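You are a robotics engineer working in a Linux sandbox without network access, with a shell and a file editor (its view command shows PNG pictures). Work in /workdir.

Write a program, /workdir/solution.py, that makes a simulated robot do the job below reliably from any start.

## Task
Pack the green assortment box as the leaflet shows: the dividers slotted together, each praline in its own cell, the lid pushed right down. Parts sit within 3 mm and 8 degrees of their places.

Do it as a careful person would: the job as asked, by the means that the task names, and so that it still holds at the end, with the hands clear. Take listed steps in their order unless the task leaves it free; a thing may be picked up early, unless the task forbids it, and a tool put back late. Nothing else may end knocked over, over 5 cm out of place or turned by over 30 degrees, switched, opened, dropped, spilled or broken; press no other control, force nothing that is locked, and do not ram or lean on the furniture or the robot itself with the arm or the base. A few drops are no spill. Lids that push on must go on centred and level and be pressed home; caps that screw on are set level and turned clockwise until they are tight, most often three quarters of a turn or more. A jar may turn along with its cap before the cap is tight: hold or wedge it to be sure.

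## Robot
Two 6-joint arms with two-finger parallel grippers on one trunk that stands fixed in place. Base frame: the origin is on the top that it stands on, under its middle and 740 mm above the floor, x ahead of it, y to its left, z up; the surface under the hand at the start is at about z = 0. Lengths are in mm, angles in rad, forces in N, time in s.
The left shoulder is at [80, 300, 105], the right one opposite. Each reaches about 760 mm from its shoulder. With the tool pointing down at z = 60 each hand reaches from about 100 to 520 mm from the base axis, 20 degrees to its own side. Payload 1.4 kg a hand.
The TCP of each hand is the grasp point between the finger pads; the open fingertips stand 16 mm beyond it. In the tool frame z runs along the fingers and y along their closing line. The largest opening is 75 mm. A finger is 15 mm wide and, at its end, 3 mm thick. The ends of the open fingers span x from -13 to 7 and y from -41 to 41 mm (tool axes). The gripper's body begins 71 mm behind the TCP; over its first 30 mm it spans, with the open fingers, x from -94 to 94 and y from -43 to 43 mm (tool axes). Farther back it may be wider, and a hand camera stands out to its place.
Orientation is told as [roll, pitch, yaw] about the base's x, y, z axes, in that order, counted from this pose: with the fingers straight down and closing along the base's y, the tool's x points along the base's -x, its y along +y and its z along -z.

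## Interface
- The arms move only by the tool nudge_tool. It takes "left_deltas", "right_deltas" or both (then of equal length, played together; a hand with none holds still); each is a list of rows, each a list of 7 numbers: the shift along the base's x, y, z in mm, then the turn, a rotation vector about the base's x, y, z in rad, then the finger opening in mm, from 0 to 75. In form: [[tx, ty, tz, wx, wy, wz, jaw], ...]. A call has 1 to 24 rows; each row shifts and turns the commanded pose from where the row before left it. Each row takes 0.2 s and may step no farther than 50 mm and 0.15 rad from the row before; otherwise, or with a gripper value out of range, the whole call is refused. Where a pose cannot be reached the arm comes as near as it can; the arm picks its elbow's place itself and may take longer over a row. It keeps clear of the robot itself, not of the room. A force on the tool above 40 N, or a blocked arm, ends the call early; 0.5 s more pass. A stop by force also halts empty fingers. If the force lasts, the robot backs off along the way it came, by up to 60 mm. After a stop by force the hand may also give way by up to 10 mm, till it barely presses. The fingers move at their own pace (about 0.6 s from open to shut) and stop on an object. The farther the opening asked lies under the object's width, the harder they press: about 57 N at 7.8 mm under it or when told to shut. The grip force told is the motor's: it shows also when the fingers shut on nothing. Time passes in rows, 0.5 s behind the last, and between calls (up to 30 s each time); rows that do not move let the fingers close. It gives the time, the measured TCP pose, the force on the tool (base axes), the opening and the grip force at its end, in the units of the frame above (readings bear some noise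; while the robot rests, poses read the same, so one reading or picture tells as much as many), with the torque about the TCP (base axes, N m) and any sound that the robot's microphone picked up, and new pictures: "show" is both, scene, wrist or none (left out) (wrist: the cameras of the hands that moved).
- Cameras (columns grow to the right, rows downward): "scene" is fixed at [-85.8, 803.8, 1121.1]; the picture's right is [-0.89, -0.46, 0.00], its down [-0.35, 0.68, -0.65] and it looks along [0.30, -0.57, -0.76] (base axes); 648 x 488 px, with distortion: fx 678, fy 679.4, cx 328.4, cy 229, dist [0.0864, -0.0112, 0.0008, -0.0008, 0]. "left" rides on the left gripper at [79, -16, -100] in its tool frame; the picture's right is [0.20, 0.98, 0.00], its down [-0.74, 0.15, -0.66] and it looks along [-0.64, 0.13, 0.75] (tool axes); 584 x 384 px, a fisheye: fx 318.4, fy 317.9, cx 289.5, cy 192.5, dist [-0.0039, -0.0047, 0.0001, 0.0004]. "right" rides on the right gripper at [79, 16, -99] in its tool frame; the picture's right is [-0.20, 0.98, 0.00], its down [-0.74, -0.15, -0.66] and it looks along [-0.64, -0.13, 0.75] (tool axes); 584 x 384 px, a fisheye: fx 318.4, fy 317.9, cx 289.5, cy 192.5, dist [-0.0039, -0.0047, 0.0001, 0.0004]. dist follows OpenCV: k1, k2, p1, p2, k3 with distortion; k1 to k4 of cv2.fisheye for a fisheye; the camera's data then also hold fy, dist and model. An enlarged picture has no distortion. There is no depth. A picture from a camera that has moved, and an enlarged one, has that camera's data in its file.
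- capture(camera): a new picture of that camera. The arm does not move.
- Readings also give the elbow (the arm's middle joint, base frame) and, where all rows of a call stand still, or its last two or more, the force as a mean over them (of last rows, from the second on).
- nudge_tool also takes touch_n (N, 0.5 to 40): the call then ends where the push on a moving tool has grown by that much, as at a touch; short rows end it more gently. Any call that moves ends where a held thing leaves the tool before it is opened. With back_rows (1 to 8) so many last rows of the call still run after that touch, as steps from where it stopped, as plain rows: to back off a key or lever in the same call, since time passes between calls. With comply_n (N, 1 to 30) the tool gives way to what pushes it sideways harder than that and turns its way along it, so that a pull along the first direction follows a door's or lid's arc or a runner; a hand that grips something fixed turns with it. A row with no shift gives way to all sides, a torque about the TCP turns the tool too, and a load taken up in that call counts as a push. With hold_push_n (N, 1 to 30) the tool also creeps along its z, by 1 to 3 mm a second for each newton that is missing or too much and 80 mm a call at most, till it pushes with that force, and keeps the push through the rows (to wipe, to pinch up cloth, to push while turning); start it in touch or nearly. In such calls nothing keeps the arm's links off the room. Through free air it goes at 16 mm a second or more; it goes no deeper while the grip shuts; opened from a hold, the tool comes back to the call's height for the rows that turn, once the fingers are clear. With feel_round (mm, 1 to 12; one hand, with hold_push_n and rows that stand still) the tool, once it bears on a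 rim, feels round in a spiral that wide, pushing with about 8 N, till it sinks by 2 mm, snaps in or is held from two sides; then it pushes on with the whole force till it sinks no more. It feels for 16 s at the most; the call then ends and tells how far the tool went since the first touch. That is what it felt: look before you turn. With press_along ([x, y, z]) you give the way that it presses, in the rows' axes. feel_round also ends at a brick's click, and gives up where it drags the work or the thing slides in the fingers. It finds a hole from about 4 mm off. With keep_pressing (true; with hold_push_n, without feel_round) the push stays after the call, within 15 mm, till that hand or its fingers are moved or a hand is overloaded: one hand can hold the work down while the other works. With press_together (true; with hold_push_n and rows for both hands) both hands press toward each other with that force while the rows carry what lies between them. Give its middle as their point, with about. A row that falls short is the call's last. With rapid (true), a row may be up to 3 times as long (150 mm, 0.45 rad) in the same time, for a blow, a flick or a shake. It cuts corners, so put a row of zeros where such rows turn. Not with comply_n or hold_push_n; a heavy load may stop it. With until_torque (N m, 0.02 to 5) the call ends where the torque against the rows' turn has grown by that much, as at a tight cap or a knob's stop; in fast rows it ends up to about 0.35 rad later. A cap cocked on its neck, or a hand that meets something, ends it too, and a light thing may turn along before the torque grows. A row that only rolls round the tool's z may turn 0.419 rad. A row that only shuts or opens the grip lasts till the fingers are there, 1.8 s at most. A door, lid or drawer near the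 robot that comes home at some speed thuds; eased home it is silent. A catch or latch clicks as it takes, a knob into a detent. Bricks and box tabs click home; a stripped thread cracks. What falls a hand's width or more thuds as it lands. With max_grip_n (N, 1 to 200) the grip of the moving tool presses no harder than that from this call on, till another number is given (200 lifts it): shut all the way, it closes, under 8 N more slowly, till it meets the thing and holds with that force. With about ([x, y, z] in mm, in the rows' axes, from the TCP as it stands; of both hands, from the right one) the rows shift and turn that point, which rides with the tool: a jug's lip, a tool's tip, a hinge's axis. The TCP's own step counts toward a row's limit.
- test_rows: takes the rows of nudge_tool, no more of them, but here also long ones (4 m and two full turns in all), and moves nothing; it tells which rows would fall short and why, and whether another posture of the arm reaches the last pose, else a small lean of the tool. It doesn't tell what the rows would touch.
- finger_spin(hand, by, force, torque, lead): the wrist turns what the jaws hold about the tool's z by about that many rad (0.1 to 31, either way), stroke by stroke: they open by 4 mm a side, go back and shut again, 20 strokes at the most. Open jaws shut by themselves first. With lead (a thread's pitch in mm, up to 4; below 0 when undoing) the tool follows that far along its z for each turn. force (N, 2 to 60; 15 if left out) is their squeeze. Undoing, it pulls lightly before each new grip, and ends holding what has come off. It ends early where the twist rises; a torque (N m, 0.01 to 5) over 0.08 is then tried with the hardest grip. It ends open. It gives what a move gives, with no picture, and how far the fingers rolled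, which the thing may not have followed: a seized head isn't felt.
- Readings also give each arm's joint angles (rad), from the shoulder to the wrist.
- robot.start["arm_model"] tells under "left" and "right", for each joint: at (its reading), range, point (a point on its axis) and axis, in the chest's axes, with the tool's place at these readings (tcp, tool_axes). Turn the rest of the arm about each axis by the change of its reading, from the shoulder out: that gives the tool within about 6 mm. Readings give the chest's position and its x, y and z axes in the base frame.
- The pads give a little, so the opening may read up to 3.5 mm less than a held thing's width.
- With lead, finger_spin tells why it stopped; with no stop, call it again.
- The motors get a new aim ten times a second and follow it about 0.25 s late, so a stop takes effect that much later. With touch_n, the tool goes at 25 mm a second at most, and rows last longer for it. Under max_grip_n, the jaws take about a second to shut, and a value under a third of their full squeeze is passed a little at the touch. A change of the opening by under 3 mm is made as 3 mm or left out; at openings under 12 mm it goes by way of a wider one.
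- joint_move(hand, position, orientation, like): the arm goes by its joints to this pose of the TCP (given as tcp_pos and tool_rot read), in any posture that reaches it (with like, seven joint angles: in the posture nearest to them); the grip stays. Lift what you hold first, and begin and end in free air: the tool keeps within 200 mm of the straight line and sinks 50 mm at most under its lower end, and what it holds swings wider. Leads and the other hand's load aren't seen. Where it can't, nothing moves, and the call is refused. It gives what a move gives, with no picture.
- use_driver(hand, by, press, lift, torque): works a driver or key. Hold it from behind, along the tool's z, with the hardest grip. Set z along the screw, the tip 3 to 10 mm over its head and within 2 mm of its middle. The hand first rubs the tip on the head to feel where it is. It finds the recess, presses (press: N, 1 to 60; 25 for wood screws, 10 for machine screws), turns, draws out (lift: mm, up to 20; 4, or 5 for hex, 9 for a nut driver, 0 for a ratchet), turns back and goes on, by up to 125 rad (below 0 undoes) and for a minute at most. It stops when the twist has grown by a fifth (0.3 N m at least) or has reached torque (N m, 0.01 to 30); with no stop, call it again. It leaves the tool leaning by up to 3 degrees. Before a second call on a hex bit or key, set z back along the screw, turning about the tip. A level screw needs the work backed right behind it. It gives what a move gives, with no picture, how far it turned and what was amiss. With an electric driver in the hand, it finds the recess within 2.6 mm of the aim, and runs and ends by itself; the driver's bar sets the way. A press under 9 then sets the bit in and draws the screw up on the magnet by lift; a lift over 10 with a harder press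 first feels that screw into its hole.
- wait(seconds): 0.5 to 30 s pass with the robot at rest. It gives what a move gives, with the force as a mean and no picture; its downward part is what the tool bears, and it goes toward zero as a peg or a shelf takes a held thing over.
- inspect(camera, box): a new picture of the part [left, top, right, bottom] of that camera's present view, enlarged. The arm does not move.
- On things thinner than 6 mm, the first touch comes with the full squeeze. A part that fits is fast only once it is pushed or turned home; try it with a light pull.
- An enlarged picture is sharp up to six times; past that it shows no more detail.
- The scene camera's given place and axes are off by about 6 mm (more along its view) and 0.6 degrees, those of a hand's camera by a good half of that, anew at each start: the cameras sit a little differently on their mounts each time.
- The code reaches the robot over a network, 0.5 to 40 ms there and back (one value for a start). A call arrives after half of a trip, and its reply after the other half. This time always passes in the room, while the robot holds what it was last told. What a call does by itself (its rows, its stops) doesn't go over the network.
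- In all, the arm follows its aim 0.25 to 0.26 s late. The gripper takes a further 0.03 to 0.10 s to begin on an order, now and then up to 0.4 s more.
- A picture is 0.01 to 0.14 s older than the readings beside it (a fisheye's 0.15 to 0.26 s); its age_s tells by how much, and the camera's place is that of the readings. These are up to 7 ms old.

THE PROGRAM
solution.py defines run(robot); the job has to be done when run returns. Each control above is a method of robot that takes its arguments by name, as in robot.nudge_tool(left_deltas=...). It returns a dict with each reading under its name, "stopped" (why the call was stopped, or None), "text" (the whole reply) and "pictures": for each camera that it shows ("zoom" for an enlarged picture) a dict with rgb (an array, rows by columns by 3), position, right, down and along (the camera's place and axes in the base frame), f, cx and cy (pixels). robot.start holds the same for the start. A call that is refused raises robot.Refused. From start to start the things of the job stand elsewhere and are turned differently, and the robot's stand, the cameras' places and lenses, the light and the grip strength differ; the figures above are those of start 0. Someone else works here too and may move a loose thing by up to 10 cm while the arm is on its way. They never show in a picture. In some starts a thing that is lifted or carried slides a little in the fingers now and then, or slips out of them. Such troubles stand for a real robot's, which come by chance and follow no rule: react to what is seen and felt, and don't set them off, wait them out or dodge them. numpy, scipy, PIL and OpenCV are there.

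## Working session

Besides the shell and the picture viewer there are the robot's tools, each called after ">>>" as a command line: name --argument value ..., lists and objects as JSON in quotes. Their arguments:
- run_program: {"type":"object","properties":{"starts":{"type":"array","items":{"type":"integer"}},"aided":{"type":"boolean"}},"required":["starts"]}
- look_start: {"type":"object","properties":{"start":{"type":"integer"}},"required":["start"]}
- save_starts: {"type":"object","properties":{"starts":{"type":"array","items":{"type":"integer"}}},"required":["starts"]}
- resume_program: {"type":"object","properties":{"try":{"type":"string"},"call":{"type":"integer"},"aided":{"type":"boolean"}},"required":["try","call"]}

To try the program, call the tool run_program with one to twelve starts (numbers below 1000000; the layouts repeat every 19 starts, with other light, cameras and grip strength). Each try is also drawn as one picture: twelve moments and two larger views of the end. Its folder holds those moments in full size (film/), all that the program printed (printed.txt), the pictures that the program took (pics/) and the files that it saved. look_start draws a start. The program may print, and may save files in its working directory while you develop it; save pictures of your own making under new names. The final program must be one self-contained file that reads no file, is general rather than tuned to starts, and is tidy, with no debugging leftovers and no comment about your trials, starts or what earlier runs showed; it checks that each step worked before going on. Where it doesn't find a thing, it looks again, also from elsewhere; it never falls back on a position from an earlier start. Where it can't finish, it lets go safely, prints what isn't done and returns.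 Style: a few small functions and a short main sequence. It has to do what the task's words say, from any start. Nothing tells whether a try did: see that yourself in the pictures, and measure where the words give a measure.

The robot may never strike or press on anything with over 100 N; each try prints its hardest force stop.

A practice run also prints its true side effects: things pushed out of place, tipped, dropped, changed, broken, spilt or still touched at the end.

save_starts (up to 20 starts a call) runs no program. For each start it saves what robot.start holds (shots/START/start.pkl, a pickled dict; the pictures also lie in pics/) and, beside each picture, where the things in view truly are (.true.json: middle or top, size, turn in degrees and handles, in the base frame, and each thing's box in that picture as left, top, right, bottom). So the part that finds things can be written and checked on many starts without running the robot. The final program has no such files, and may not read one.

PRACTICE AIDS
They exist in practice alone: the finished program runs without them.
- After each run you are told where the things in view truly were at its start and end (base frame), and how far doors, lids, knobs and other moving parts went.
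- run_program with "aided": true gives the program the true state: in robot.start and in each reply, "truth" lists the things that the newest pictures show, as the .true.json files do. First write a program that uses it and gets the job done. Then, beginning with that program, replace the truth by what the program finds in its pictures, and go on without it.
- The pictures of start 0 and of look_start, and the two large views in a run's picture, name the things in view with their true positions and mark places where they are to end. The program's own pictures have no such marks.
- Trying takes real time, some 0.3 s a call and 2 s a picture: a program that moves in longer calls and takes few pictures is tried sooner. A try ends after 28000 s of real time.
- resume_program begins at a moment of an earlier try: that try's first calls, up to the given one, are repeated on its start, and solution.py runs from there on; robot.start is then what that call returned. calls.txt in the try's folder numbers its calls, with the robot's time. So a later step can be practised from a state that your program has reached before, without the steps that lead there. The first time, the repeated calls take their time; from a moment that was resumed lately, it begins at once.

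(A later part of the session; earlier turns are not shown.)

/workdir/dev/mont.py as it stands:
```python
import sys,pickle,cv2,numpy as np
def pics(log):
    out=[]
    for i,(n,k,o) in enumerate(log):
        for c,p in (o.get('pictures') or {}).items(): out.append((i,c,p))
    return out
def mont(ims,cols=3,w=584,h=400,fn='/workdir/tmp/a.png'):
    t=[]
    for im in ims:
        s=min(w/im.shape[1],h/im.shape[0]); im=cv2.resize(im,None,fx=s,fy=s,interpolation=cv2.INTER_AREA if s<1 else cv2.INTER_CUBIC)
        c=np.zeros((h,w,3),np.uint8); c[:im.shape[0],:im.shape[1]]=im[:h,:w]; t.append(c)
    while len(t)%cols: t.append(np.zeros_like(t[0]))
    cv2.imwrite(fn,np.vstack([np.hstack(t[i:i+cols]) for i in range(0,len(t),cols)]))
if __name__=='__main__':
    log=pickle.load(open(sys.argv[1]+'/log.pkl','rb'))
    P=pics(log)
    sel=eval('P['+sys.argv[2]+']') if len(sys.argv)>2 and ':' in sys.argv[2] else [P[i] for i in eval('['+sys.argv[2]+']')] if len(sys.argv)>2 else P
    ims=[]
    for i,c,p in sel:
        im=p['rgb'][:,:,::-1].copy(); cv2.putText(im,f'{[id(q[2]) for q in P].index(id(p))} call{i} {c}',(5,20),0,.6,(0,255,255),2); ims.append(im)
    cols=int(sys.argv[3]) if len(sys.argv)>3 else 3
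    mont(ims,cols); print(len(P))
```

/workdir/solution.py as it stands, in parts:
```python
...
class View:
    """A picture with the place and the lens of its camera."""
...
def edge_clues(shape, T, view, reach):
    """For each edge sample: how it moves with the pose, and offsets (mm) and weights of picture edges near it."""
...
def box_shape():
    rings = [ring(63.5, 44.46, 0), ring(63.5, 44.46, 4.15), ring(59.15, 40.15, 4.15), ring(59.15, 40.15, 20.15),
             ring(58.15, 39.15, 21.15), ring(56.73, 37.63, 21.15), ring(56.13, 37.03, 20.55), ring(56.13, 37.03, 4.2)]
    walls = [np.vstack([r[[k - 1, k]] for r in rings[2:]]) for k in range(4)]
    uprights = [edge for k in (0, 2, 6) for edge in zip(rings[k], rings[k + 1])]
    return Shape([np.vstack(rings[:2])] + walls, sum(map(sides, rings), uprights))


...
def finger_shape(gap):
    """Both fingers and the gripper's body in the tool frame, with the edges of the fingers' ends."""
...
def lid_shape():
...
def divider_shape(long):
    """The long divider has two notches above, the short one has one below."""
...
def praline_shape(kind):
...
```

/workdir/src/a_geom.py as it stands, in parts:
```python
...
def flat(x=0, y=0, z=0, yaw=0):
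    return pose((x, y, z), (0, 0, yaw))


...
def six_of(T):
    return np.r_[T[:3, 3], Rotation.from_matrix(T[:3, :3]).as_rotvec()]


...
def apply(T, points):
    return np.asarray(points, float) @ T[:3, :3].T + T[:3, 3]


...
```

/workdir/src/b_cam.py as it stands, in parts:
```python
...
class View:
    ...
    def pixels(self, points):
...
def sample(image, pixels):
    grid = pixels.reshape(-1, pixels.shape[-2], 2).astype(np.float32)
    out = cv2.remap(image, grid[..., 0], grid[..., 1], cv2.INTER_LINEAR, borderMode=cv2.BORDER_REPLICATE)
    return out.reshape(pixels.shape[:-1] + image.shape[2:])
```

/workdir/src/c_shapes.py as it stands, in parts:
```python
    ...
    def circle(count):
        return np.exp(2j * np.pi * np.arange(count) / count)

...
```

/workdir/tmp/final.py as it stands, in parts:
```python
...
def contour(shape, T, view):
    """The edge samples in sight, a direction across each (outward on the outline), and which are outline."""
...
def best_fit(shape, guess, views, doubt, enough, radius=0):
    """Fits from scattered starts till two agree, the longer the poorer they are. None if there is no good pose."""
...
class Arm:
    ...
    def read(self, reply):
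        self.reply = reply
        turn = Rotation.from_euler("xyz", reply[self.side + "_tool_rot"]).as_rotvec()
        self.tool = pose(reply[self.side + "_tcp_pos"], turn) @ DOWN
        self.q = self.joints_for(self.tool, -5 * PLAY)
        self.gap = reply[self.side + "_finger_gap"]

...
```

```bash
cd /workdir && head -50 runs/045_start113/full.txt | cut -c1-190; cat dev/v.py
```

```text
[2] fit 400 [0] q 0.94 (0.92 0.96) tries 2 d [-2.9  1.4  4.2 -0.1  0.3  0.2] at [403. 292. 112.]
[4] fit 400 [1] q 0.92 (0.90 0.95) tries 2 d [-6.6 -3.3  5.   0.3 -0.1  0.1] at [ 406. -295.  117.]
[4] STEP long divider
[10] fit 692 [3] q 0.69 (0.49 0.90) tries 18 d [-0.1 -0.3  4.2 -4.  -0.8  2.6] at [297. -21.   4.]
[15] fit 692 [5] q 0.78 (0.63 0.94) tries 2 d [-0.3 -2.1  2.8 -1.  -2.7  3.7] at [295.   6.   3.]
[19] fit 692 [6] q 0.48 (0.49 0.48) tries 18 d [47.2 15.3 13.3 -3.6 -2.8 -2. ] at [311.  52.  18.]
[19] RETRY the box no longer lies as it did [268.7 330.  134.1]
Trying the long divider again, since the box no longer lies as it did.
[33] fit 692 [8] q 0.70 (0.49 0.91) tries 5 d [ 0.3 -1.5  1.8 -3.9 -1.2  1.9] at [314.  36.   2.]
[38] fit 692 [10] q 0.76 (0.59 0.93) tries 2 d [-2.7 -1.6  3.4 -1.1 -3.5  3. ] at [310.  65.   3.]
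[43] fit 692 [11] q 0.82 (0.68 0.97) tries 2 d [-4.1  3.   5.6  0.2  1.  -0.1] at [309.  35.   7.]
[50] fit 692 [12] q 0.82 (0.67 0.96) tries 2 d [-0.6  1.1  0.4 -0.2  0.   0.1] at [308.  35.   7.]
[64] gripped box gap 2.7 F 12.7 held err [ 1.   0.1 -1.3  0.2 -0.1  0.2]
[77] fit 692 [14] q 0.71 (0.49 0.93) tries 4 d [-1.4 -1.7  2.3 -3.9 -0.2  1.4] at [212.  34.   2.]
[82] fit 692 [16] q 0.75 (0.59 0.91) tries 2 d [-3.  -2.   3.7 -0.4 -3.5  2.7] at [208.  66.   4.]
[85] fit 692 [17] q 0.79 (0.60 0.97) tries 4 d [-17.5  -9.4 -17.7  -2.6   3.3   0.2] at [205.  47. -15.]
[89] fit 248 [19] q 0.67 (0.71 0.64) tries 7 d [-0.1 -1.  -1.1 -1.9 -1.9 -0.3] at [302. 297.   4.]
[92] fit 248 [20] q 0.78 (0.74 0.82) tries 2 d [ 0.3  4.5  0.3 -0.4 -0.5  0. ] at [297. 298.   4.]
[98] fit 248 [21] q 0.77 (0.73 0.80) tries 2 d [-0.8  1.   0.1  0.4 -0.4 -0.1] at [296. 297.   4.]
[105] gripped long divider gap 1.3 F 34.6 held err [ 0.4 -0.1  0.  -0.1 -0.   0.2]
[112] fit 692 [22] q 0.81 (0.65 0.97) tries 2 d [-4.5  2.8  2.8  0.2  1.1 -0.1] at [-4.  3.  3.]
[113] fit 692 [23] q 0.78 (0.60 0.95) tries 2 d [-0.2 -1.9 -1.  -0.   0.2 -0.3] at [-0. -2. -1.]
[113] fit 248 [22, 23] q 0.77 (0.74 0.81) tries 2 d [-1.4  0.1  0.2  0.2 -0.1 -0.2] at [ 4. -2. 42.]
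[113] in box [-3.7  2.1 38.  -0.5  0.7  0.7] held [ 1.   0.1 24.3 -0.1 -0.2  0. ] F [-0.1, 0.0, 0.0] gap 1.3
[113] stage 0 4.59 19.14
[119] fit 692 [24] q 0.82 (0.67 0.97) tries 2 d [ 0.4  1.   0.4 -0.  -0.   0.1] at [0. 1. 0.]
[120] fit 692 [25] q 0.83 (0.69 0.97) tries 2 d [-0.1 -0.3  0.1  0.   0.  -0. ] at [-0. -0.  0.]
[120] fit 248 [24, 25] q 0.79 (0.75 0.83) tries 2 d [ 0.   0.   0.   0.1  0.  -0. ] at [-0. -1. 24.]
[120] in box [ 0.1  1.1 19.6  0.1 -0.  -0.1] held [ 1.   0.1 24.3 -0.2 -0.1  0. ] F [-0.9, -0.1, -1.3] gap 1.3
[120] stage 0 1.2 0.13
[128] fit 692 [26] q 0.81 (0.66 0.97) tries 2 d [-0.2 -0.  -0.1 -0.   0.2  0.1] at [-0. -0. -0.]
[129] fit 692 [27] q 0.83 (0.69 0.96) tries 2 d [-0.  -0.2 -0.3 -0.   0.  -0. ] at [-0. -0. -0.]
[129] fit 248 [26, 27] q 0.80 (0.77 0.83) tries 2 d [ 0.  0.  0.  0. -0.  0.] at [-0. -0. 24.]
[129] in box [ 0.1  0.3 19.4  0.   0.  -0.2] held [ 1.   0.1 24.3 -0.2 -0.1  0. ] F [-1.4, 0.5, -0.5] gap 1.3
[129] stage 0 0.48 -0.09
[137] fit 692 [28] q 0.82 (0.67 0.97) tries 2 d [-0.5  0.8  0.1 -0.  -0.1 -0.2] at [-0.  1.  0.]
[138] fit 692 [29] q 0.82 (0.68 0.97) tries 2 d [ 0.6  0.1 -0.2 -0.   0.   0. ] at [ 1.  0. -0.]
[138] fit 248 [28, 29] q 0.77 (0.73 0.80) tries 2 d [-0.  -0.   0.  -0.1  0.  -0. ] at [ 0. -0. 18.]
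[138] in box [-0.3  0.2 14.1 -0.  -0.   0. ] held [ 1.   0.  24.2 -0.1 -0.1  0. ] F [-0.1, -0.7, -0.5] gap 1.3
[138] stage 1 0.34 0.18
[143] fit 692 [30] q 0.82 (0.68 0.97) tries 2 d [-0.   0.4 -0.1  0.1  0.   0. ] at [-0.  0. -0.]
[144] fit 692 [31] q 0.82 (0.68 0.96) tries 2 d [ 0.  -0.3 -0.1 -0.   0.  -0. ] at [ 0. -0. -0.]
[144] fit 248 [30, 31] q 0.75 (0.73 0.77) tries 2 d [-0. -0.  0. -0.  0.  0.] at [-0. -0. 12.]
[144] in box [ 0.1  0.4  7.7  0.  -0.1  0. ] held [ 1.1  0.  24.2 -0.1 -0.1  0. ] F [0.1, -1.1, -1.3] gap 1.3
[144] stage 2 0.42 1.74
[148] fit 692 [32] q 0.82 (0.68 0.96) tries 2 d [ 0.3 -0.1  0.3 -0.1  0.   0.1] at [ 0. -0.  0.]
[149] fit 692 [33] q 0.81 (0.69 0.94) tries 2 d [-0.  -0.4 -0.   0.  -0.  -0. ] at [-0. -0. -0.]
[149] fit 248 [32, 33] q 0.71 (0.68 0.74) tries 4 d [ 0.   0.   0.   0.  -0.1  0.1] at [-0.  0.  6.]
[149] in box [ 0.  -0.1  1.8 -0.  -0.1  0.1] held [ 1.1  0.1 24.2 -0.1 -0.1 -0. ] F [0.5, -1.4, -0.5] gap 1.3
[149] stage 3 0.14 0.91
import sys,pickle,cv2,glob,numpy as np
sys.path.insert(0,'/workdir/dev')
from mont import mont,pics
# usage: v.py RUN "idx" cols width [gamma] [nodots]
run=glob.glob(f'/workdir/runs/{sys.argv[1]}*')[0]
log=pickle.load(open(run+'/log.pkl','rb')); P=pics(log[1:]); ims,_=pickle.load(open(run+'/fits.pkl','rb'))
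idx=eval('np.r_['+sys.argv[2]+']'); cols=int(sys.argv[3]); w=int(sys.argv[4]); gam=float(sys.argv[5]) if len(sys.argv)>5 else 0.7
out=[]
for j in idx:
    if j>=len(P): break
    i,c,p=P[j]; im=(255*(p['rgb'][:,:,::-1]/255.)**gam).astype(np.uint8); s=min(w/im.shape[1],w*.8/im.shape[0])
    im=cv2.resize(im,None,fx=s,fy=s,interpolation=cv2.INTER_AREA if s<1 else cv2.INTER_CUBIC); txt=f'{j} c{i+1}'
    for n,(k,q,px,o) in enumerate([a for a in ims if a[0]==j]):
        txt+=' %.2f'%q
        if len(sys.argv)>6: continue
        for a in px: cv2.circle(im,tuple(np.round(((a+.5)*s-.5)*16).astype(int)),12,[(0,0,255),(255,255,0),(0,255,0),(255,0,255)][n%4],-1,cv2.LINE_AA,4)
    cv2.putText(im,txt,(5,18),0,.55,(0,255,255),2); out.append(im)
mont(out,cols,w,max(i.shape[0] for i in out)); print(len(P))
```

```bash
cd /workdir && sed -n 148,201p runs/045_start112/full.txt | grep -E "fit 692|in box|FINAL" | cut -c1-130; python3 dev/v.py 045_start112 "100,105,106,107,108,124" 3 520
```

```text
[277] fit 692 [72] q 0.70 (0.69 0.71) tries 5 d [ 0.2 -0.4  0.2  0.4 -2.1 -1.9] at [224.  25.   0.]
[282] fit 692 [74] q 0.47 (0.36 0.57) tries 18 d [-0.1 -0.3  0.9  0.9 -0.2  0.7] at [213.  29.   1.]
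[285] fit 692 [75] q 0.49 (0.49 0.48) tries 18 d [13.1 -5.4 -0.6 -0.1 -0.2 -0.2] at [225.  36.   0.]
[315] fit 692 [80] q 0.83 (0.71 0.95) tries 2 d [ 0.4  2.4  3.6  0.1 -0.1  0.1] at [0. 2. 4.]
[316] fit 692 [81] q 0.48 (0.49 0.47) tries 18 d [-0.   1.2 -1.7  0.5 -0.1  0.2] at [-0.  1. -2.]
[316] in box [ 2.9 -1.8 43.6 -0.6 -0.5 -2. ] held [-2.  -0.7 31.1  0.9  0.5  1.4] F [-0.5, 0.0, -1.0] gap 21.9
[324] fit 692 [82] q 0.86 (0.79 0.94) tries 2 d [1.1 1.3 0.8 0.5 0.1 0. ] at [1. 1. 1.]
[325] fit 692 [83] q 0.53 (0.51 0.54) tries 18 d [ 0.2 -0.1 -0.3  0.   0.  -0. ] at [ 0. -0. -0.]
[325] in box [-1.4 -0.8 20.2 -1.3 -0.9  0.3] held [-2.2 -0.7 30.8  1.7 -0.4  1. ] F [-0.8, -2.3, -2.3] gap 21.9
[336] fit 692 [84] q 0.87 (0.78 0.96) tries 2 d [ 0.2  0.1 -0.1 -0.3  0.1 -0. ] at [ 0.  0. -0.]
[337] fit 692 [85] q 0.48 (0.46 0.50) tries 18 d [ 0.3 -0.1 -0.3  0.  -0.  -0. ] at [ 0. -0. -0.]
[337] in box [-0.2  0.8  5.8  0.4  0.2 -0.3] held [-2.  -0.6 30.6  1.6 -0.   1.5] F [0.4, 0.6, -0.1] gap 21.9
[343] fit 692 [86] q 0.80 (0.72 0.88) tries 2 d [-2.1 -0.8 -0.3 -0.3 -0.   0.1] at [-2. -1. -0.]
[344] fit 692 [87] q 0.46 (0.50 0.43) tries 18 d [ 0.2  0.1 -0.1  0.1 -0.1  0. ] at [ 0.  0. -0.]
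[344] FINAL raspberry praline [ 0.3  1.1 -0.1  0.1 -0.1  1.6] held [-2.  -0.6 30.6  1.6 -0.   1.5] F [-4.8, -8.7, -3.4] gap 74.8
[377] fit 692 [92] q 0.83 (0.74 0.92) tries 2 d [ 0.7 -0.7 -1.9  0.1  0.1 -0.1] at [ 1. -1. -2.]
[378] fit 692 [93] q 0.42 (0.43 0.40) tries 18 d [ 0.7 -0.2 -0.9  0.1 -0.1  0.1] at [ 1. -0. -1.]
[378] in box [ 3.1  0.3 43.4  0.7 -0.9  0.2] held [-1.  -0.2 30.1 -0.4  0.1  0.4] F [0.5, 0.0, -0.3] gap 25.1
[385] fit 692 [94] q 0.87 (0.82 0.92) tries 2 d [ 1.2  0.2  0.5  0.  -0.   0. ] at [1. 0. 1.]
[386] fit 692 [95] q 0.48 (0.49 0.46) tries 18 d [ 0.1 -0.1 -0.2 -0.1  0.  -0. ] at [ 0. -0. -0.]
[386] in box [-1.7  0.4 20.  -0.1  0.2 -0.3] held [-0.8 -0.2 29.9 -0.2  0.2  0.7] F [-0.4, -2.1, -0.6] gap 25.1
[395] fit 692 [96] q 0.89 (0.84 0.94) tries 2 d [ 0.5 -0.  -0.2  0.1  0.1 -0.1] at [ 0. -0. -0.]
[396] fit 692 [97] q 0.50 (0.49 0.51) tries 18 d [ 0.2  0.  -0.1 -0.  -0.   0.1] at [ 0.  0. -0.]
[396] in box [-1.  -0.5  5.3 -0.1  0.2 -0.3] held [-0.8 -0.2 29.9 -0.1  0.4  1. ] F [-0.9, -2.8, -0.8] gap 25.1
[402] fit 692 [98] q 0.86 (0.79 0.93) tries 2 d [-1.5 -1.4  0.2 -0.1 -0.1 -0.2] at [-1. -1.  0.]
[403] fit 692 [99] q 0.45 (0.48 0.41) tries 18 d [ 0.1 -0.  -0.1  0.   0.  -0. ] at [ 0. -0. -0.]
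[403] FINAL white praline [-0.4 -0.3 -0.4  0.1 -0.2  0.3] held [-0.8 -0.2 29.9 -0.1  0.4  1. ] F [-1.0, -1.5, -2.0] gap 75.0
145
```

View /workdir/tmp/a.png

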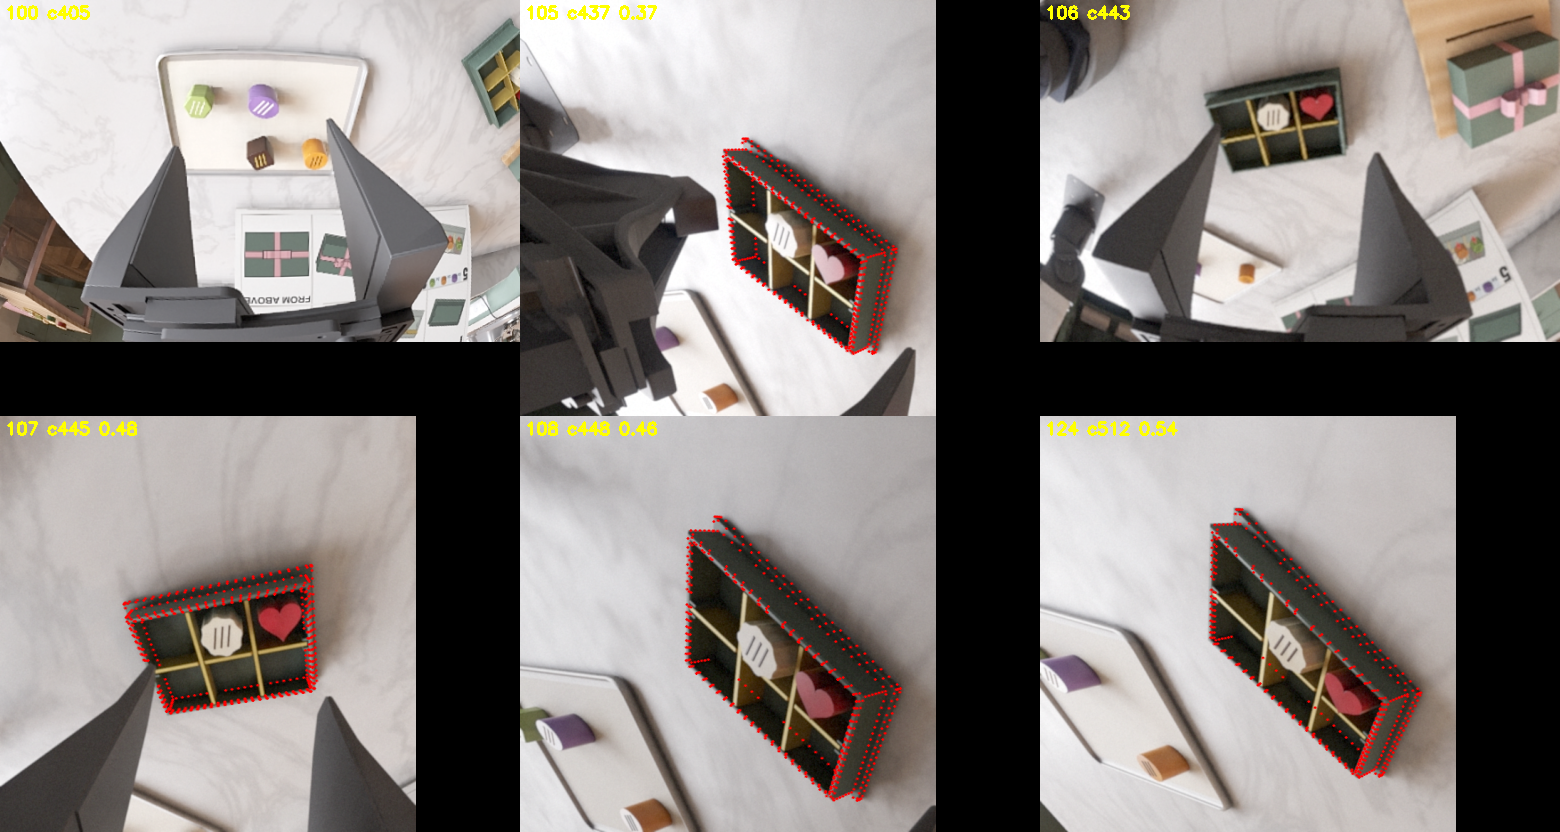

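```bash
cd /workdir && cat dev/mont.py | head -30; cat dev/flips.py; cat > dev/res.py <<'E'
import sys,pickle,glob,cv2,numpy as np
sys.path.insert(0,'/workdir'); sys.path.insert(0,'/workdir/dev')
from mont import pics
import solution as S
S.note=lambda *a:None
def load(run):
    run=glob.glob(f'/workdir/runs/{run}*')[0]
    log=pickle.load(open(run+'/log.pkl','rb')); P=pics(log[1:]); ims,fits=pickle.load(open(run+'/fits.pkl','rb'))
    return log,P,fits
SH={}
for sh in [S.box_shape(),S.lid_shape(),S.divider_shape(True),S.divider_shape(False)]+[S.praline_shape(k) for k in S.PRALINES]:
    SH.setdefault(len(sh.points),sh)
def view_of(P,log,rec):
    idx,pose,screens=rec; v=S.View(P[idx][2]); v.pose=pose; v.idx=idx
    side=log[P[idx][0]+1][1]['camera']; v.side=side
    sc=[]
    for n,t,m in screens:
        if n in SH: sc.append((SH[n],t,m))
        elif n==0: sc.append((S.RACK,t,m))
        else:
            r=log[P[idx][0]+1][2]; s=side if m==0.8 else {'left':'right','right':'left'}[side]
            sc.append((S.finger_shape(r[s+'_finger_gap']),t,m))
    v.screens=sc; return v
if __name__=='__main__':
    log,P,fits=load(sys.argv[1]); want=eval('np.r_['+sys.argv[2]+']')
    for n,guess,T,q,views in fits:
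        if n==692 and views[0][0] in want:
            v=view_of(P,log,views[0]); J,off,w,o=S.edge_clues(SH[n],T,v,1.0); o=o[:,0]
            k=w.argmax(1); f=off[np.arange(len(k)),k]; ww=w.max(1)
            print(v.idx,v.side,'q %.2f'%q,'n',len(o),o.sum(),'outline w %.2f'%ww[o].mean(),'off pct',np.percentile(f[o],[10,25,50,75,90]).round(2),'inner w %.2f'%ww[~o].mean(),'size',v.size,'f',v.focal.round(), 'dist %.0f'%np.linalg.norm(v.eye-T[:3,3]))
E
python3 dev/res.py 045_start112 "72:75,80,81,104:109,124"; python3 dev/res.py 045_start111 "70:110" | head
```

```text
import sys,pickle,cv2,numpy as np
def pics(log):
    out=[]
    for i,(n,k,o) in enumerate(log):
        for c,p in (o.get('pictures') or {}).items(): out.append((i,c,p))
    return out
def mont(ims,cols=3,w=584,h=400,fn='/workdir/tmp/a.png'):
    t=[]
    for im in ims:
        s=min(w/im.shape[1],h/im.shape[0]); im=cv2.resize(im,None,fx=s,fy=s,interpolation=cv2.INTER_AREA if s<1 else cv2.INTER_CUBIC)
        c=np.zeros((h,w,3),np.uint8); c[:im.shape[0],:im.shape[1]]=im[:h,:w]; t.append(c)
    while len(t)%cols: t.append(np.zeros_like(t[0]))
    cv2.imwrite(fn,np.vstack([np.hstack(t[i:i+cols]) for i in range(0,len(t),cols)]))
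if __name__=='__main__':
    log=pickle.load(open(sys.argv[1]+'/log.pkl','rb'))
    P=pics(log)
    sel=eval('P['+sys.argv[2]+']') if len(sys.argv)>2 and ':' in sys.argv[2] else [P[i] for i in eval('['+sys.argv[2]+']')] if len(sys.argv)>2 else P
    ims=[]
    for i,c,p in sel:
        im=p['rgb'][:,:,::-1].copy(); cv2.putText(im,f'{[id(q[2]) for q in P].index(id(p))} call{i} {c}',(5,20),0,.6,(0,255,255),2); ims.append(im)
    cols=int(sys.argv[3]) if len(sys.argv)>3 else 3
    mont(ims,cols); print(len(P))
import glob,re,sys,numpy as np,collections
tot=collections.Counter(); 
for d in sorted(sum([glob.glob('/workdir/runs/%s*'%p) for p in sys.argv[1:]],[])):
    lines=open(d+'/full.txt').read().split('\n'); step=None; n=0; fl=collections.Counter(); g=collections.Counter(); last=[]
    for l in lines:
        if 'STEP' in l: step=l.split()[-1]
        if 'gripped' in l or 'RETRY' in l: n=0
        m=re.match(r'\[(\d+)\] fit (\d+) \[(.*?)\] q (\S+) .* tries (\d+) d \[(.*?)\]',l)
        if m: last=(last+[np.array(m[6].split(),float)])[-3:]
        if '] in box [' in l:
            n+=1; g[step]+=1
            if n>2:
                tot[step,'n']+=1
                for k,name in enumerate('hw'):
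                    if np.hypot(*last[k][3:5])>1.2: fl[step+'_'+name]+=1; tot[step,name]+=1
    if fl or g['divider']>24 or g['lid']>7 or g['praline']>40: print(d[14:],dict(g),dict(fl))
print(sorted(tot.items()))Traceback (most recent call last):
  File "/workdir/dev/res.py", line 28, in <module>
    v=view_of(P,log,views[0]); J,off,w,o=S.edge_clues(SH[n],T,v,1.0); o=o[:,0]
  File "/workdir/dev/res.py", line 22, in view_of
    sc.append((S.finger_shape(r[s+'_finger_gap']),t,m))
                              ~^^^^^^^^^^^^^^^^^
KeyError: 'right_finger_gap'
Traceback (most recent call last):
  File "/workdir/dev/res.py", line 28, in <module>
    v=view_of(P,log,views[0]); J,off,w,o=S.edge_clues(SH[n],T,v,1.0); o=o[:,0]
  File "/workdir/dev/res.py", line 22, in view_of
    sc.append((S.finger_shape(r[s+'_finger_gap']),t,m))
                              ~^^^^^^^^^^^^^^^^^
KeyError: 'right_finger_gap'
```

```bash
cd /workdir && python3 - <<'E'
import re
s=open('dev/res.py').read()
s=s.replace("r=log[P[idx][0]+1][2]; s=side","r=next(o for _,_,o in log[P[idx][0]+1::-1] if 'left_finger_gap' in o); s=side")
open('dev/res.py','w').write(s)
E
python3 dev/res.py 045_start112 "72:75,80,81,104:109,124"; python3 dev/res.py 045_start111 "70:110" | head
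```

```text
72 right q 0.70 n 481 108 outline w 0.97 off pct [-2.1  -1.96 -1.26  0.02  0.05] inner w 0.95 size [584 584] f [594. 594.] dist 247
74 left q 0.47 n 454 86 outline w 0.90 off pct [-2.05 -1.52 -0.35 -0.    0.22] inner w 0.86 size [584 584] f [432. 432.] dist 237
80 right q 0.83 n 288 51 outline w 0.98 off pct [-4.   -2.37 -1.86 -0.04  0.02] inner w 0.93 size [584 584] f [554. 554.] dist 185
81 left q 0.48 n 390 86 outline w 0.91 off pct [-1.   -0.7  -0.01  0.19  1.08] inner w 0.88 size [584 584] f [721. 721.] dist 355
104 right q 0.88 n 291 64 outline w 0.98 off pct [-1.83 -1.77 -1.49 -0.    0.07] inner w 0.96 size [584 584] f [669. 669.] dist 216
105 left q 0.37 n 437 98 outline w 0.92 off pct [-1.   -0.9  -0.06  0.22  2.71] inner w 0.86 size [584 584] f [581. 581.] dist 355
107 left q 0.48 n 452 86 outline w 0.91 off pct [-1.88 -1.33 -0.2   0.04  0.27] inner w 0.86 size [584 584] f [428. 428.] dist 238
108 left q 0.46 n 424 100 outline w 0.92 off pct [-0.9  -0.86 -0.08  0.09  0.17] inner w 0.87 size [584 584] f [742. 742.] dist 374
124 left q 0.54 n 398 99 outline w 0.94 off pct [-0.13 -0.06  0.03  0.17  0.57] inner w 0.88 size [584 584] f [650. 650.] dist 390
70 right q 0.64 n 433 85 outline w 0.95 off pct [-2.47 -2.43 -1.57  0.01  0.05] inner w 0.92 size [584 584] f [437. 437.] dist 242
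72 left q 0.59 n 483 112 outline w 0.96 off pct [-1.79 -1.23 -0.09 -0.    0.09] inner w 0.89 size [584 584] f [457. 457.] dist 250
73 left q 0.68 n 449 115 outline w 0.99 off pct [-1.57 -1.14 -0.08 -0.    0.04] inner w 0.94 size [584 584] f [786. 786.] dist 379
78 right q 0.87 n 271 48 outline w 0.99 off pct [-3.45 -3.44 -2.66 -0.05 -0.01] inner w 0.95 size [584 584] f [558. 558.] dist 183
79 left q 0.53 n 435 117 outline w 0.96 off pct [-2.02 -1.6  -0.22 -0.04  0.08] inner w 0.92 size [584 584] f [529. 529.] dist 379
80 right q 0.85 n 286 49 outline w 0.99 off pct [-3.27 -3.23 -2.52 -0.05 -0.03] inner w 0.96 size [584 584] f [480. 480.] dist 162
81 left q 0.61 n 421 113 outline w 0.97 off pct [-1.77 -1.52 -0.1  -0.    0.05] inner w 0.92 size [584 584] f [641. 641.] dist 379
82 right q 0.81 n 296 60 outline w 0.99 off pct [-3.14 -2.46 -1.63 -0.    0.02] inner w 0.95 size [584 584] f [426. 426.] dist 147
83 left q 0.63 n 416 112 outline w 0.97 off pct [-1.71 -1.51 -0.09  0.01  0.05] inner w 0.93 size [584 584] f [729. 729.] dist 379
84 right q 0.84 n 287 55 outline w 0.99 off pct [-3.05 -3.01 -2.68 -0.05 -0.  ] inner w 0.94 size [584 584] f [555. 555.] dist 180
```

```bash
cd /workdir && cat > dev/res2.py <<'E'
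from res import *
log,P,fits=load(sys.argv[1]); want=eval('np.r_['+sys.argv[2]+']'); out=[]
for n,guess,T,q,views in fits:
    if n==692 and views[0][0] in want:
        v=view_of(P,log,views[0]); J,off,w,o=S.edge_clues(SH[n],T,v,0.6); o=o[:,0]
        seen,_,_=S.contour(SH[n],T,v); px=v.pixels(S.apply(T,SH[n].points[seen]))
        k=(abs(off)+9*(w<0.3)).argmin(1); f=off[np.arange(len(k)),k]; ww=w[np.arange(len(k)),k]
        print(v.idx,'q %.2f'%q,'outline |off|<.3 %.2f  <.5 %.2f'%((abs(f[o])<.3).mean(),(abs(f[o])<.5).mean()),np.percentile(f[o],[10,25,50,75,90]).round(2),'inner <.3 %.2f w %.2f'%((abs(f[~o])<.3).mean(),ww[~o].mean()))
        lo=np.maximum(px.min(0)-15,0).astype(int); hi=(px.max(0)+15).astype(int)
        im=(255*(P[v.idx][2]['rgb'][lo[1]:hi[1],lo[0]:hi[0],::-1]/255.)**.55).astype(np.uint8); s=760/max(im.shape[:2])
        im=cv2.resize(im,None,fx=s,fy=s,interpolation=cv2.INTER_CUBIC); out.append(im.copy())
        for a,ff,oo in zip(px,f,o):
            cv2.circle(im,tuple(np.round(((a-lo+.5)*s-.5)*16).astype(int)),34 if oo else 20,(0,255,0) if abs(ff)<.3 else (0,0,255),-1,cv2.LINE_AA,4)
        out.append(im)
from mont import mont
mont(out,2,760,760)
E
cd dev; python3 res2.py 045_start112 "108"
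```

```text
108 q 0.46 outline |off|<.3 0.53  <.5 0.57 [-0.9  -0.84 -0.06  0.11  0.19] inner <.3 0.53 w 0.79
```

View /workdir/tmp/a.png

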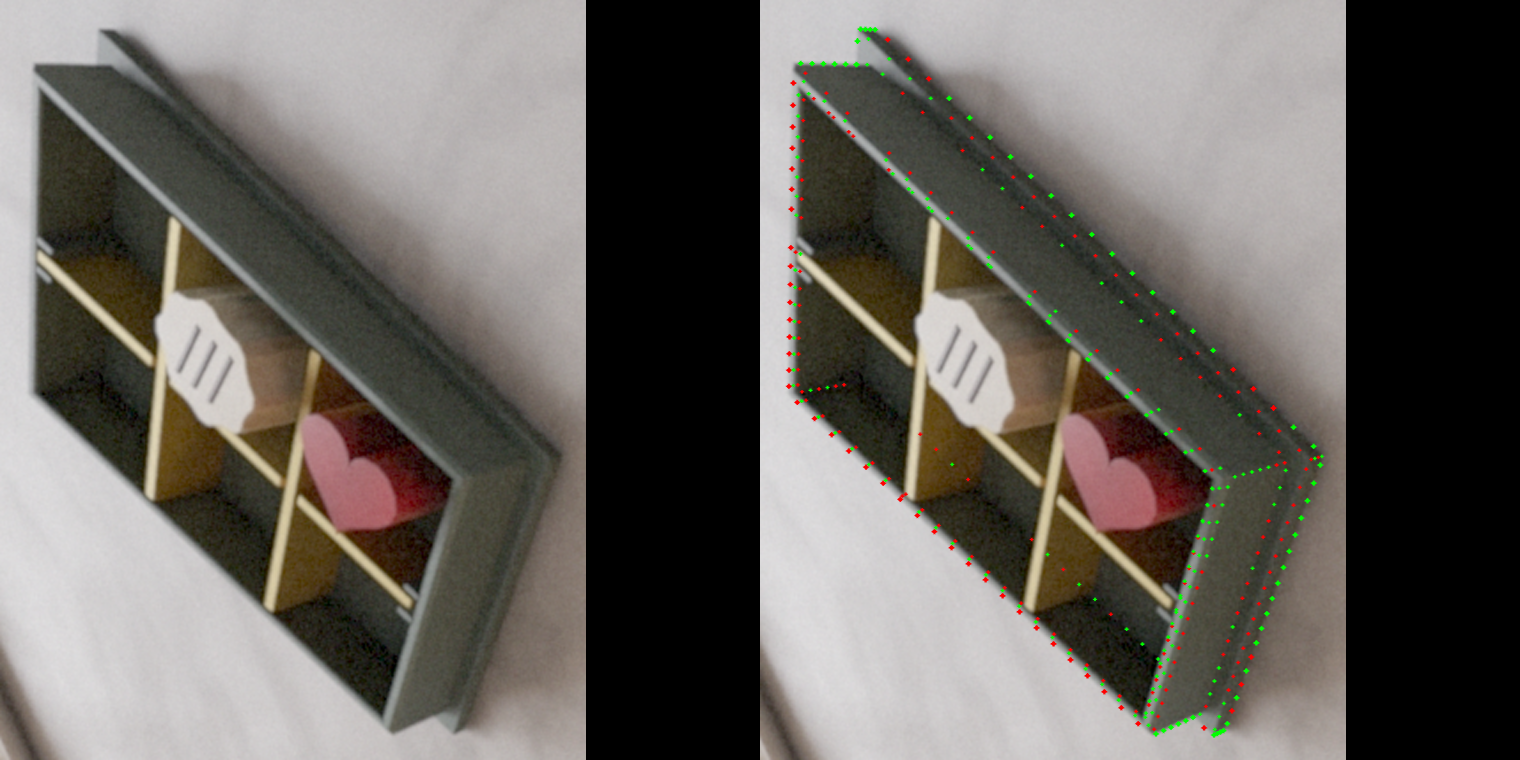

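```bash
cd /workdir && cat > dev/res3.py <<'E'
from res import *
import os
rng=np.random.default_rng(0)
def measures(sh,T,v):
    J,off,w,o=S.edge_clues(sh,T,v,0.6); o=o[:,0]
    if len(o)<8: return [0]*6
    px=np.linalg.norm(v.eye-T[:3,3])/v.focal[0]; out=[]
    for tol in (0.3,max(0.3,0.8*px),max(0.3,1.2*px),0.6):
        m=(w*(abs(off)<tol)).max(1); out.append((m.mean()+m[o].sum()/(o.sum()+1))/2)
    # outline: strong edge within 1 mm
    seen,across,outline=S.contour(sh,T,v); P3=S.apply(T,sh.points[seen[outline]]); ac=across[outline]@T[:3,:3].T
    inner,outer=(S.sample(v.soft,v.pixels((P3+d*ac)[None]))[0] for d in (-2.5,1.2))
    c=np.linalg.norm(inner-outer,axis=1); out.append((c/(c+0.2)).mean() if len(c) else 0)
    return out+[px]
rows=[]
for d in sorted(sum([glob.glob('/workdir/runs/%s*'%p) for p in sys.argv[2:]],[])):
    log,P,fits=load(os.path.basename(d)); F=[f for f in fits if f[0]==692 and len(f[4])==1]
    low=sorted(range(len(F)),key=lambda i:F[i][3])[:4]
    for i in list(low)+list(rng.choice(len(F),2)):
        n,guess,T,q,views=F[i]; v=view_of(P,log,views[0]); sh=SH[692]
        pos=measures(sh,T,v)
        a=rng.uniform(0,6.28); r=rng.uniform(22,70); D=S.flat(r*np.cos(a),r*np.sin(a),0,rng.normal(0,0.1))
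        G=T@D; v2=S.copy.copy(v); v2.screens=[(s,(G@S.inv(T)@t) if m in (0.5,0.7) else t,m) for s,t,m in v.screens]
        N=S.best_fit(sh,G,[v2],S.LOOSE,-1,16)
        neg=measures(sh,N,v2); err=np.linalg.norm(S.six_of(S.inv(T)@N)*S.REACH_MM)
        rows.append((os.path.basename(d),v.idx,v.side,q,np.linalg.norm(T[:3,3]-guess[:3,3]),pos,err,np.linalg.norm(N[:3,3]-G[:3,3]),neg))
pickle.dump(rows,open(sys.argv[1],'wb'))
E
cd dev; (time OMP_NUM_THREADS=1 python3 res3.py ../tmp/q1.pkl 045 042 > ../tmp/q1.txt 2>&1 &  OMP_NUM_THREADS=1 python3 res3.py ../tmp/q2.pkl 044 043 > ../tmp/q2.txt 2>&1; wait); cat ../tmp/q1.txt ../tmp/q2.txt
```

```text
real	2m46.778s
user	2m41.926s
sys	0m1.714s
```

```bash
cd /workdir && cat > dev/res4.py <<'E'
import pickle,numpy as np
np.set_printoptions(precision=2,suppress=True,linewidth=170)
R=pickle.load(open('tmp/q1.pkl','rb'))+pickle.load(open('tmp/q2.pkl','rb'))
pos=np.array([r[5] for r in R]); bad=[r for r in R if r[6]>3]; neg=np.array([r[8] for r in bad])
print(len(R),len(bad))
print('pos pct'); print(np.percentile(pos,[0,1,3,10,25,50],axis=0))
print('neg pct'); print(np.percentile(neg,[25,50,75,90,97,100],axis=0))
for r in sorted(R,key=lambda r:r[5][0])[:22]: print(r[:3],'q %.2f d %.0f'%r[3:5],np.array(r[5]))
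print()
for r in sorted(bad,key=lambda r:-r[8][0]+r[7]/300)[:14]: print(r[:3],'err %.0f d %.0f'%r[6:8],np.array(r[8]))
E
python3 dev/res4.py
```

```text
264 233
pos pct
[[0.06 0.12 0.18 0.15 0.08 0.28]
 [0.28 0.34 0.37 0.36 0.32 0.29]
 [0.42 0.44 0.52 0.54 0.47 0.29]
 [0.55 0.59 0.64 0.61 0.57 0.32]
 [0.59 0.63 0.68 0.67 0.62 0.46]
 [0.65 0.69 0.74 0.73 0.66 0.55]]
neg pct
[[0.24 0.28 0.31 0.3  0.27 0.45]
 [0.3  0.33 0.37 0.37 0.34 0.53]
 [0.36 0.39 0.44 0.44 0.41 0.59]
 [0.43 0.45 0.51 0.51 0.49 0.64]
 [0.54 0.54 0.57 0.6  0.54 0.69]
 [0.71 0.72 0.78 0.79 0.66 0.8 ]]
('043_start89', 178, 'right') q 0.25 d 2 [0.06 0.12 0.18 0.15 0.18 0.6 ]
('043_start89', 178, 'right') q 0.15 d 6 [0.13 0.16 0.2  0.19 0.08 0.57]
('043_start89', 178, 'right') q 0.44 d 5 [0.18 0.21 0.21 0.21 0.18 0.59]
('045_start112', 136, 'left') q 0.34 d 1 [0.34 0.43 0.53 0.46 0.59 0.66]
('045_start112', 144, 'left') q 0.35 d 1 [0.35 0.41 0.49 0.44 0.6  0.63]
('045_start112', 116, 'left') q 0.36 d 1 [0.35 0.45 0.55 0.5  0.64 0.64]
('045_start112', 131, 'left') q 0.37 d 1 [0.36 0.43 0.5  0.45 0.61 0.64]
('045_start112', 131, 'left') q 0.37 d 1 [0.36 0.43 0.5  0.45 0.61 0.64]
('042_start62', 67, 'left') q 0.44 d 28 [0.43 0.43 0.46 0.58 0.63 0.36]
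('045_start113', 6, 'right') q 0.48 d 51 [0.49 0.49 0.51 0.54 0.39 0.32]
('042_start47', 3, 'left') q 0.49 d 8 [0.49 0.55 0.6  0.58 0.63 0.57]
('042_start87', 138, 'left') q 0.51 d 2 [0.5  0.52 0.59 0.64 0.47 0.44]
('045_start116', 3, 'left') q 0.53 d 4 [0.5  0.56 0.7  0.64 0.63 0.57]
('045_start105', 85, 'left') q 0.53 d 1 [0.51 0.57 0.65 0.59 0.64 0.63]
('044_start100', 77, 'left') q 0.52 d 2 [0.52 0.57 0.6  0.58 0.7  0.6 ]
('044_start100', 109, 'left') q 0.53 d 1 [0.52 0.58 0.66 0.59 0.65 0.64]
('044_start100', 93, 'left') q 0.52 d 1 [0.52 0.58 0.65 0.59 0.67 0.62]
('045_start105', 73, 'left') q 0.53 d 3 [0.52 0.57 0.65 0.58 0.66 0.62]
('042_start83', 64, 'left') q 0.53 d 2 [0.52 0.53 0.55 0.58 0.45 0.38]
('042_start84', 139, 'left') q 0.53 d 1 [0.53 0.57 0.61 0.58 0.68 0.63]
('044_start103', 123, 'left') q 0.53 d 0 [0.53 0.59 0.73 0.59 0.67 0.71]
('045_start111', 79, 'left') q 0.53 d 1 [0.53 0.61 0.63 0.61 0.63 0.72]

('043_start92', 152, 'right') err 36 d 22 [0.71 0.71 0.73 0.77 0.57 0.29]
('042_start80', 217, 'right') err 4 d 28 [0.7  0.72 0.78 0.79 0.66 0.46]
('044_start101', 138, 'right') err 38 d 24 [0.63 0.63 0.66 0.79 0.61 0.28]
('045_start108', 132, 'right') err 45 d 12 [0.56 0.56 0.57 0.62 0.5  0.3 ]
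('043_start97', 51, 'left') err 18 d 9 [0.54 0.54 0.55 0.59 0.49 0.28]
('042_start47', 164, 'right') err 47 d 18 [0.57 0.57 0.6  0.63 0.53 0.34]
('043_start91', 114, 'left') err 43 d 20 [0.58 0.58 0.6  0.63 0.48 0.41]
('042_start80', 199, 'right') err 68 d 4 [0.51 0.51 0.52 0.55 0.54 0.29]
('042_start83', 64, 'left') err 54 d 20 [0.56 0.57 0.64 0.65 0.52 0.46]
('042_start87', 121, 'right') err 50 d 4 [0.51 0.51 0.52 0.55 0.5  0.32]
('042_start83', 19, 'left') err 40 d 13 [0.47 0.47 0.51 0.6  0.5  0.29]
('043_start94', 42, 'right') err 62 d 17 [0.48 0.5  0.52 0.52 0.48 0.48]
('042_start82', 152, 'left') err 52 d 12 [0.46 0.47 0.51 0.55 0.39 0.39]
('042_start81', 106, 'right') err 56 d 10 [0.44 0.44 0.5  0.53 0.35 0.37]
```

```bash
cd /workdir && cat > dev/res4.py <<'E'
import pickle,numpy as np
np.set_printoptions(precision=2,suppress=True,linewidth=170)
R=pickle.load(open('tmp/q1.pkl','rb'))+pickle.load(open('tmp/q2.pkl','rb'))
good=[r for r in R if not (r[0]=='043_start89' and r[1]>170) and not (r[0]=='045_start113' and r[1]==6)]
bad=[r for r in R if r[6]>3]
pos=np.array([r[5] for r in good]); pd=np.array([r[4] for r in good])/300
neg=np.array([r[8] for r in bad]); nd=np.array([r[7] for r in bad])/300
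for name,f in {'0.3':lambda m:m[:,0],'.8px':lambda m:m[:,1],'1.2px':lambda m:m[:,2],'0.6':lambda m:m[:,3],'contrast':lambda m:m[:,4],'1.2px+c':lambda m:(m[:,2]+m[:,4])/2,'2*1.2px+c':lambda m:(2*m[:,2]+m[:,4])/3}.items():
    p,n=f(pos)-pd,f(neg)-nd
    print(name,'lowest pos',np.sort(p)[:9],'neg accepted at',{t:round(float((n>t).mean()),2) for t in (.3,.35,.4,.45,.5)})
E
python3 dev/res4.py;  python3 dev/v.py 042_start62 "66,67,68" 3 520; grep -n -B3 -A5 "\[67\]" runs/042_start62/full.txt | cut -c1-150
```

```text
0.3 lowest pos [0.34 0.34 0.34 0.35 0.36 0.36 0.45 0.46 0.49] neg accepted at {0.3: 0.27, 0.35: 0.14, 0.4: 0.06, 0.45: 0.04, 0.5: 0.03}
.8px lowest pos [0.34 0.41 0.43 0.43 0.43 0.44 0.45 0.52 0.52] neg accepted at {0.3: 0.39, 0.35: 0.2, 0.4: 0.1, 0.45: 0.04, 0.5: 0.03}
1.2px lowest pos [0.37 0.48 0.49 0.5  0.5  0.52 0.54 0.55 0.58] neg accepted at {0.3: 0.58, 0.35: 0.38, 0.4: 0.2, 0.45: 0.09, 0.5: 0.05}
0.6 lowest pos [0.44 0.45 0.45 0.46 0.49 0.5  0.54 0.56 0.57] neg accepted at {0.3: 0.55, 0.35: 0.36, 0.4: 0.2, 0.45: 0.1, 0.5: 0.06}
contrast lowest pos [0.44 0.44 0.44 0.44 0.45 0.47 0.48 0.52 0.53] neg accepted at {0.3: 0.44, 0.35: 0.24, 0.4: 0.15, 0.45: 0.08, 0.5: 0.02}
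1.2px+c lowest pos [0.45 0.46 0.49 0.52 0.53 0.53 0.54 0.55 0.55] neg accepted at {0.3: 0.53, 0.35: 0.31, 0.4: 0.13, 0.45: 0.06, 0.5: 0.03}
2*1.2px+c lowest pos [0.42 0.47 0.51 0.52 0.54 0.54 0.54 0.55 0.55] neg accepted at {0.3: 0.54, 0.35: 0.31, 0.4: 0.14, 0.45: 0.07, 0.5: 0.03}
183
130-[252] FINAL short divider [ 0.9  1.  -0.   1.5 -0.1  0.3] held [16.7  0.1 24.1 -0.4 -0.6  0.2] F [-0.6, 1.1, -0.8] gap 74.5
131-[252] STEP raspberry praline
132-[259] fit 692 [66] q 0.57 (0.60 0.54) tries 15 d [ 0.1 -0.9  2.   1.6  0.5 -0.1] at [210.  64.   2.]
133:[263] fit 692 [67] q 0.44 (0.45 0.43) tries 18 d [-21.2  18.1   0.6   3.    2.3  -4.4] at [210.  36.   2.]
134-[263] RETRY the box no longer lies as it did [ 271.2 -270.6  136. ]
135-[277] fit 692 [69] q 0.59 (0.60 0.59) tries 14 d [ 0.6 -1.6  2.1  1.6  0.6 -0.1] at [209.  64.   2.]
136-[281] fit 692 [70] q 0.56 (0.44 0.67) tries 18 d [-21.5  17.3   0.3   2.4  -1.9  -4. ] at [211.  36.   2.]
137-[286] fit 692 [71] q 0.60 (0.47 0.72) tries 14 d [ 7.4 -1.6 -3.7  0.3  1.6 -0. ] at [207.  43.  -2.]
138-[300] gripped box gap 2.5 F 14.5 held err [-2.2  0.  -1.9 -0.   0.4 -0.1]
```

```bash
cd /workdir && cat > dev/res5.py <<'E'
from res import *
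import os,collections
names={len(S.box_shape().points):'box',len(S.lid_shape().points):'lid',len(S.divider_shape(True).points):'ldiv',len(S.divider_shape(False).points):'sdiv'}
def measures(sh,T,vs):
    out=[]
    for k in (0,1.0,1.2):
        M=[];O=[]
        for v in vs:
            J,off,w,o=S.edge_clues(sh,T,v,0.6)
            if not len(o): continue
            px=np.linalg.norm(v.eye-T[:3,3])/v.focal[0]
            M.append((w*(abs(off)<max(.3,k*px))).max(1)); O.append(o[:,0])
        if not M: return [0,0,0]
        m=np.concatenate(M); o=np.concatenate(O); out.append((m.mean()+m[o].sum()/(o.sum()+1))/2)
    return out
D=collections.defaultdict(list)
for d in sorted(sum([glob.glob('/workdir/runs/%s*'%p) for p in sys.argv[1:]],[])):
    ims,fits=pickle.load(open(d+'/fits.pkl','rb'))
    for n,guess,T,q,views in fits:
        D[names.get(n,'fingers' if n==400 else 'praline'),len(views),bool(np.linalg.norm(guess[:2,3])<70 and abs(guess[2,3])<60)].append((round(q-np.linalg.norm(T[:3,3]-guess[:3,3])/300,2),d[14:].replace('_start','/'),views[0][0]))
for k in sorted(D):
    L=sorted(D[k]); seen=set(); low=[]
    for a in L:
        if a[1] not in seen: seen.add(a[1]); low.append('%.2f %s:%d'%a)
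    print(k,len(L),'med %.2f'%L[len(L)//2][0],low[:7])
E
cd dev; python3 res5.py 042 043 044 045
```

```text
('box', 1, False) 556 med 0.70 ['0.13 043/89:178', '0.31 045/113:6', '0.35 042/62:67', '0.38 045/112:111', '0.46 042/47:3', '0.52 045/116:3', '0.53 042/83:64']
('box', 1, True) 5366 med 0.79 ['0.34 045/112:136', '0.50 042/87:138', '0.51 044/100:77', '0.52 045/105:73', '0.53 042/84:139', '0.53 044/103:123', '0.53 045/111:79']
('box', 2, True) 253 med 0.72 ['0.50 042/81:172', '0.50 045/116:171', '0.51 043/98:169', '0.53 042/87:158', '0.54 044/100:178', '0.54 044/104:180', '0.54 045/114:174']
('fingers', 1, False) 88 med 0.91 ['0.82 042/47:1', '0.82 043/97:1', '0.82 044/97:1', '0.83 044/104:1', '0.85 043/89:1', '0.85 044/89:1', '0.87 042/88:0']
('ldiv', 1, False) 191 med 0.67 ['0.26 042/80:11', '0.26 045/110:14', '0.27 045/106:8', '0.29 042/47:15', '0.29 043/66:14', '0.29 044/104:15', '0.31 042/85:14']
('ldiv', 2, True) 374 med 0.72 ['0.60 042/81:23', '0.60 045/114:27', '0.61 043/97:64', '0.62 045/108:25', '0.63 042/80:25', '0.63 042/88:15', '0.63 044/102:29']
('lid', 1, False) 133 med 0.88 ['0.11 043/96:160', '0.68 045/108:170', '0.69 043/89:183', '0.73 042/62:170', '0.73 045/105:164', '0.74 043/95:174', '0.74 044/100:175']
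('lid', 1, True) 526 med 0.85 ['0.21 043/89:181', '0.51 042/81:197', '0.60 042/47:198', '0.60 044/97:196', '0.61 043/97:298', '0.62 042/88:187', '0.63 043/92:164']
('praline', 1, False) 813 med 0.91 ['0.17 042/82:80', '0.17 044/100:101', '0.18 042/86:108', '0.18 042/87:114', '0.18 044/104:105', '0.21 043/95:92', '0.21 045/110:77']
('praline', 2, False) 6 med 0.85 ['0.80 043/94:164']
('praline', 2, True) 1591 med 0.70 ['0.48 043/97:196', '0.50 044/102:115', '0.50 044/97:124', '0.50 045/114:124', '0.51 042/87:123', '0.51 043/95:125', '0.52 042/84:108']
('sdiv', 1, False) 267 med 0.77 ['0.57 044/97:48', '0.58 043/62:37', '0.61 043/97:122', '0.63 042/47:42', '0.63 045/111:51', '0.64 042/80:98', '0.64 042/84:34']
('sdiv', 2, True) 705 med 0.63 ['0.43 043/95:47', '0.44 043/90:37', '0.44 045/109:31', '0.44 045/111:37', '0.45 045/114:49', '0.47 042/80:101', '0.50 042/85:65']
```

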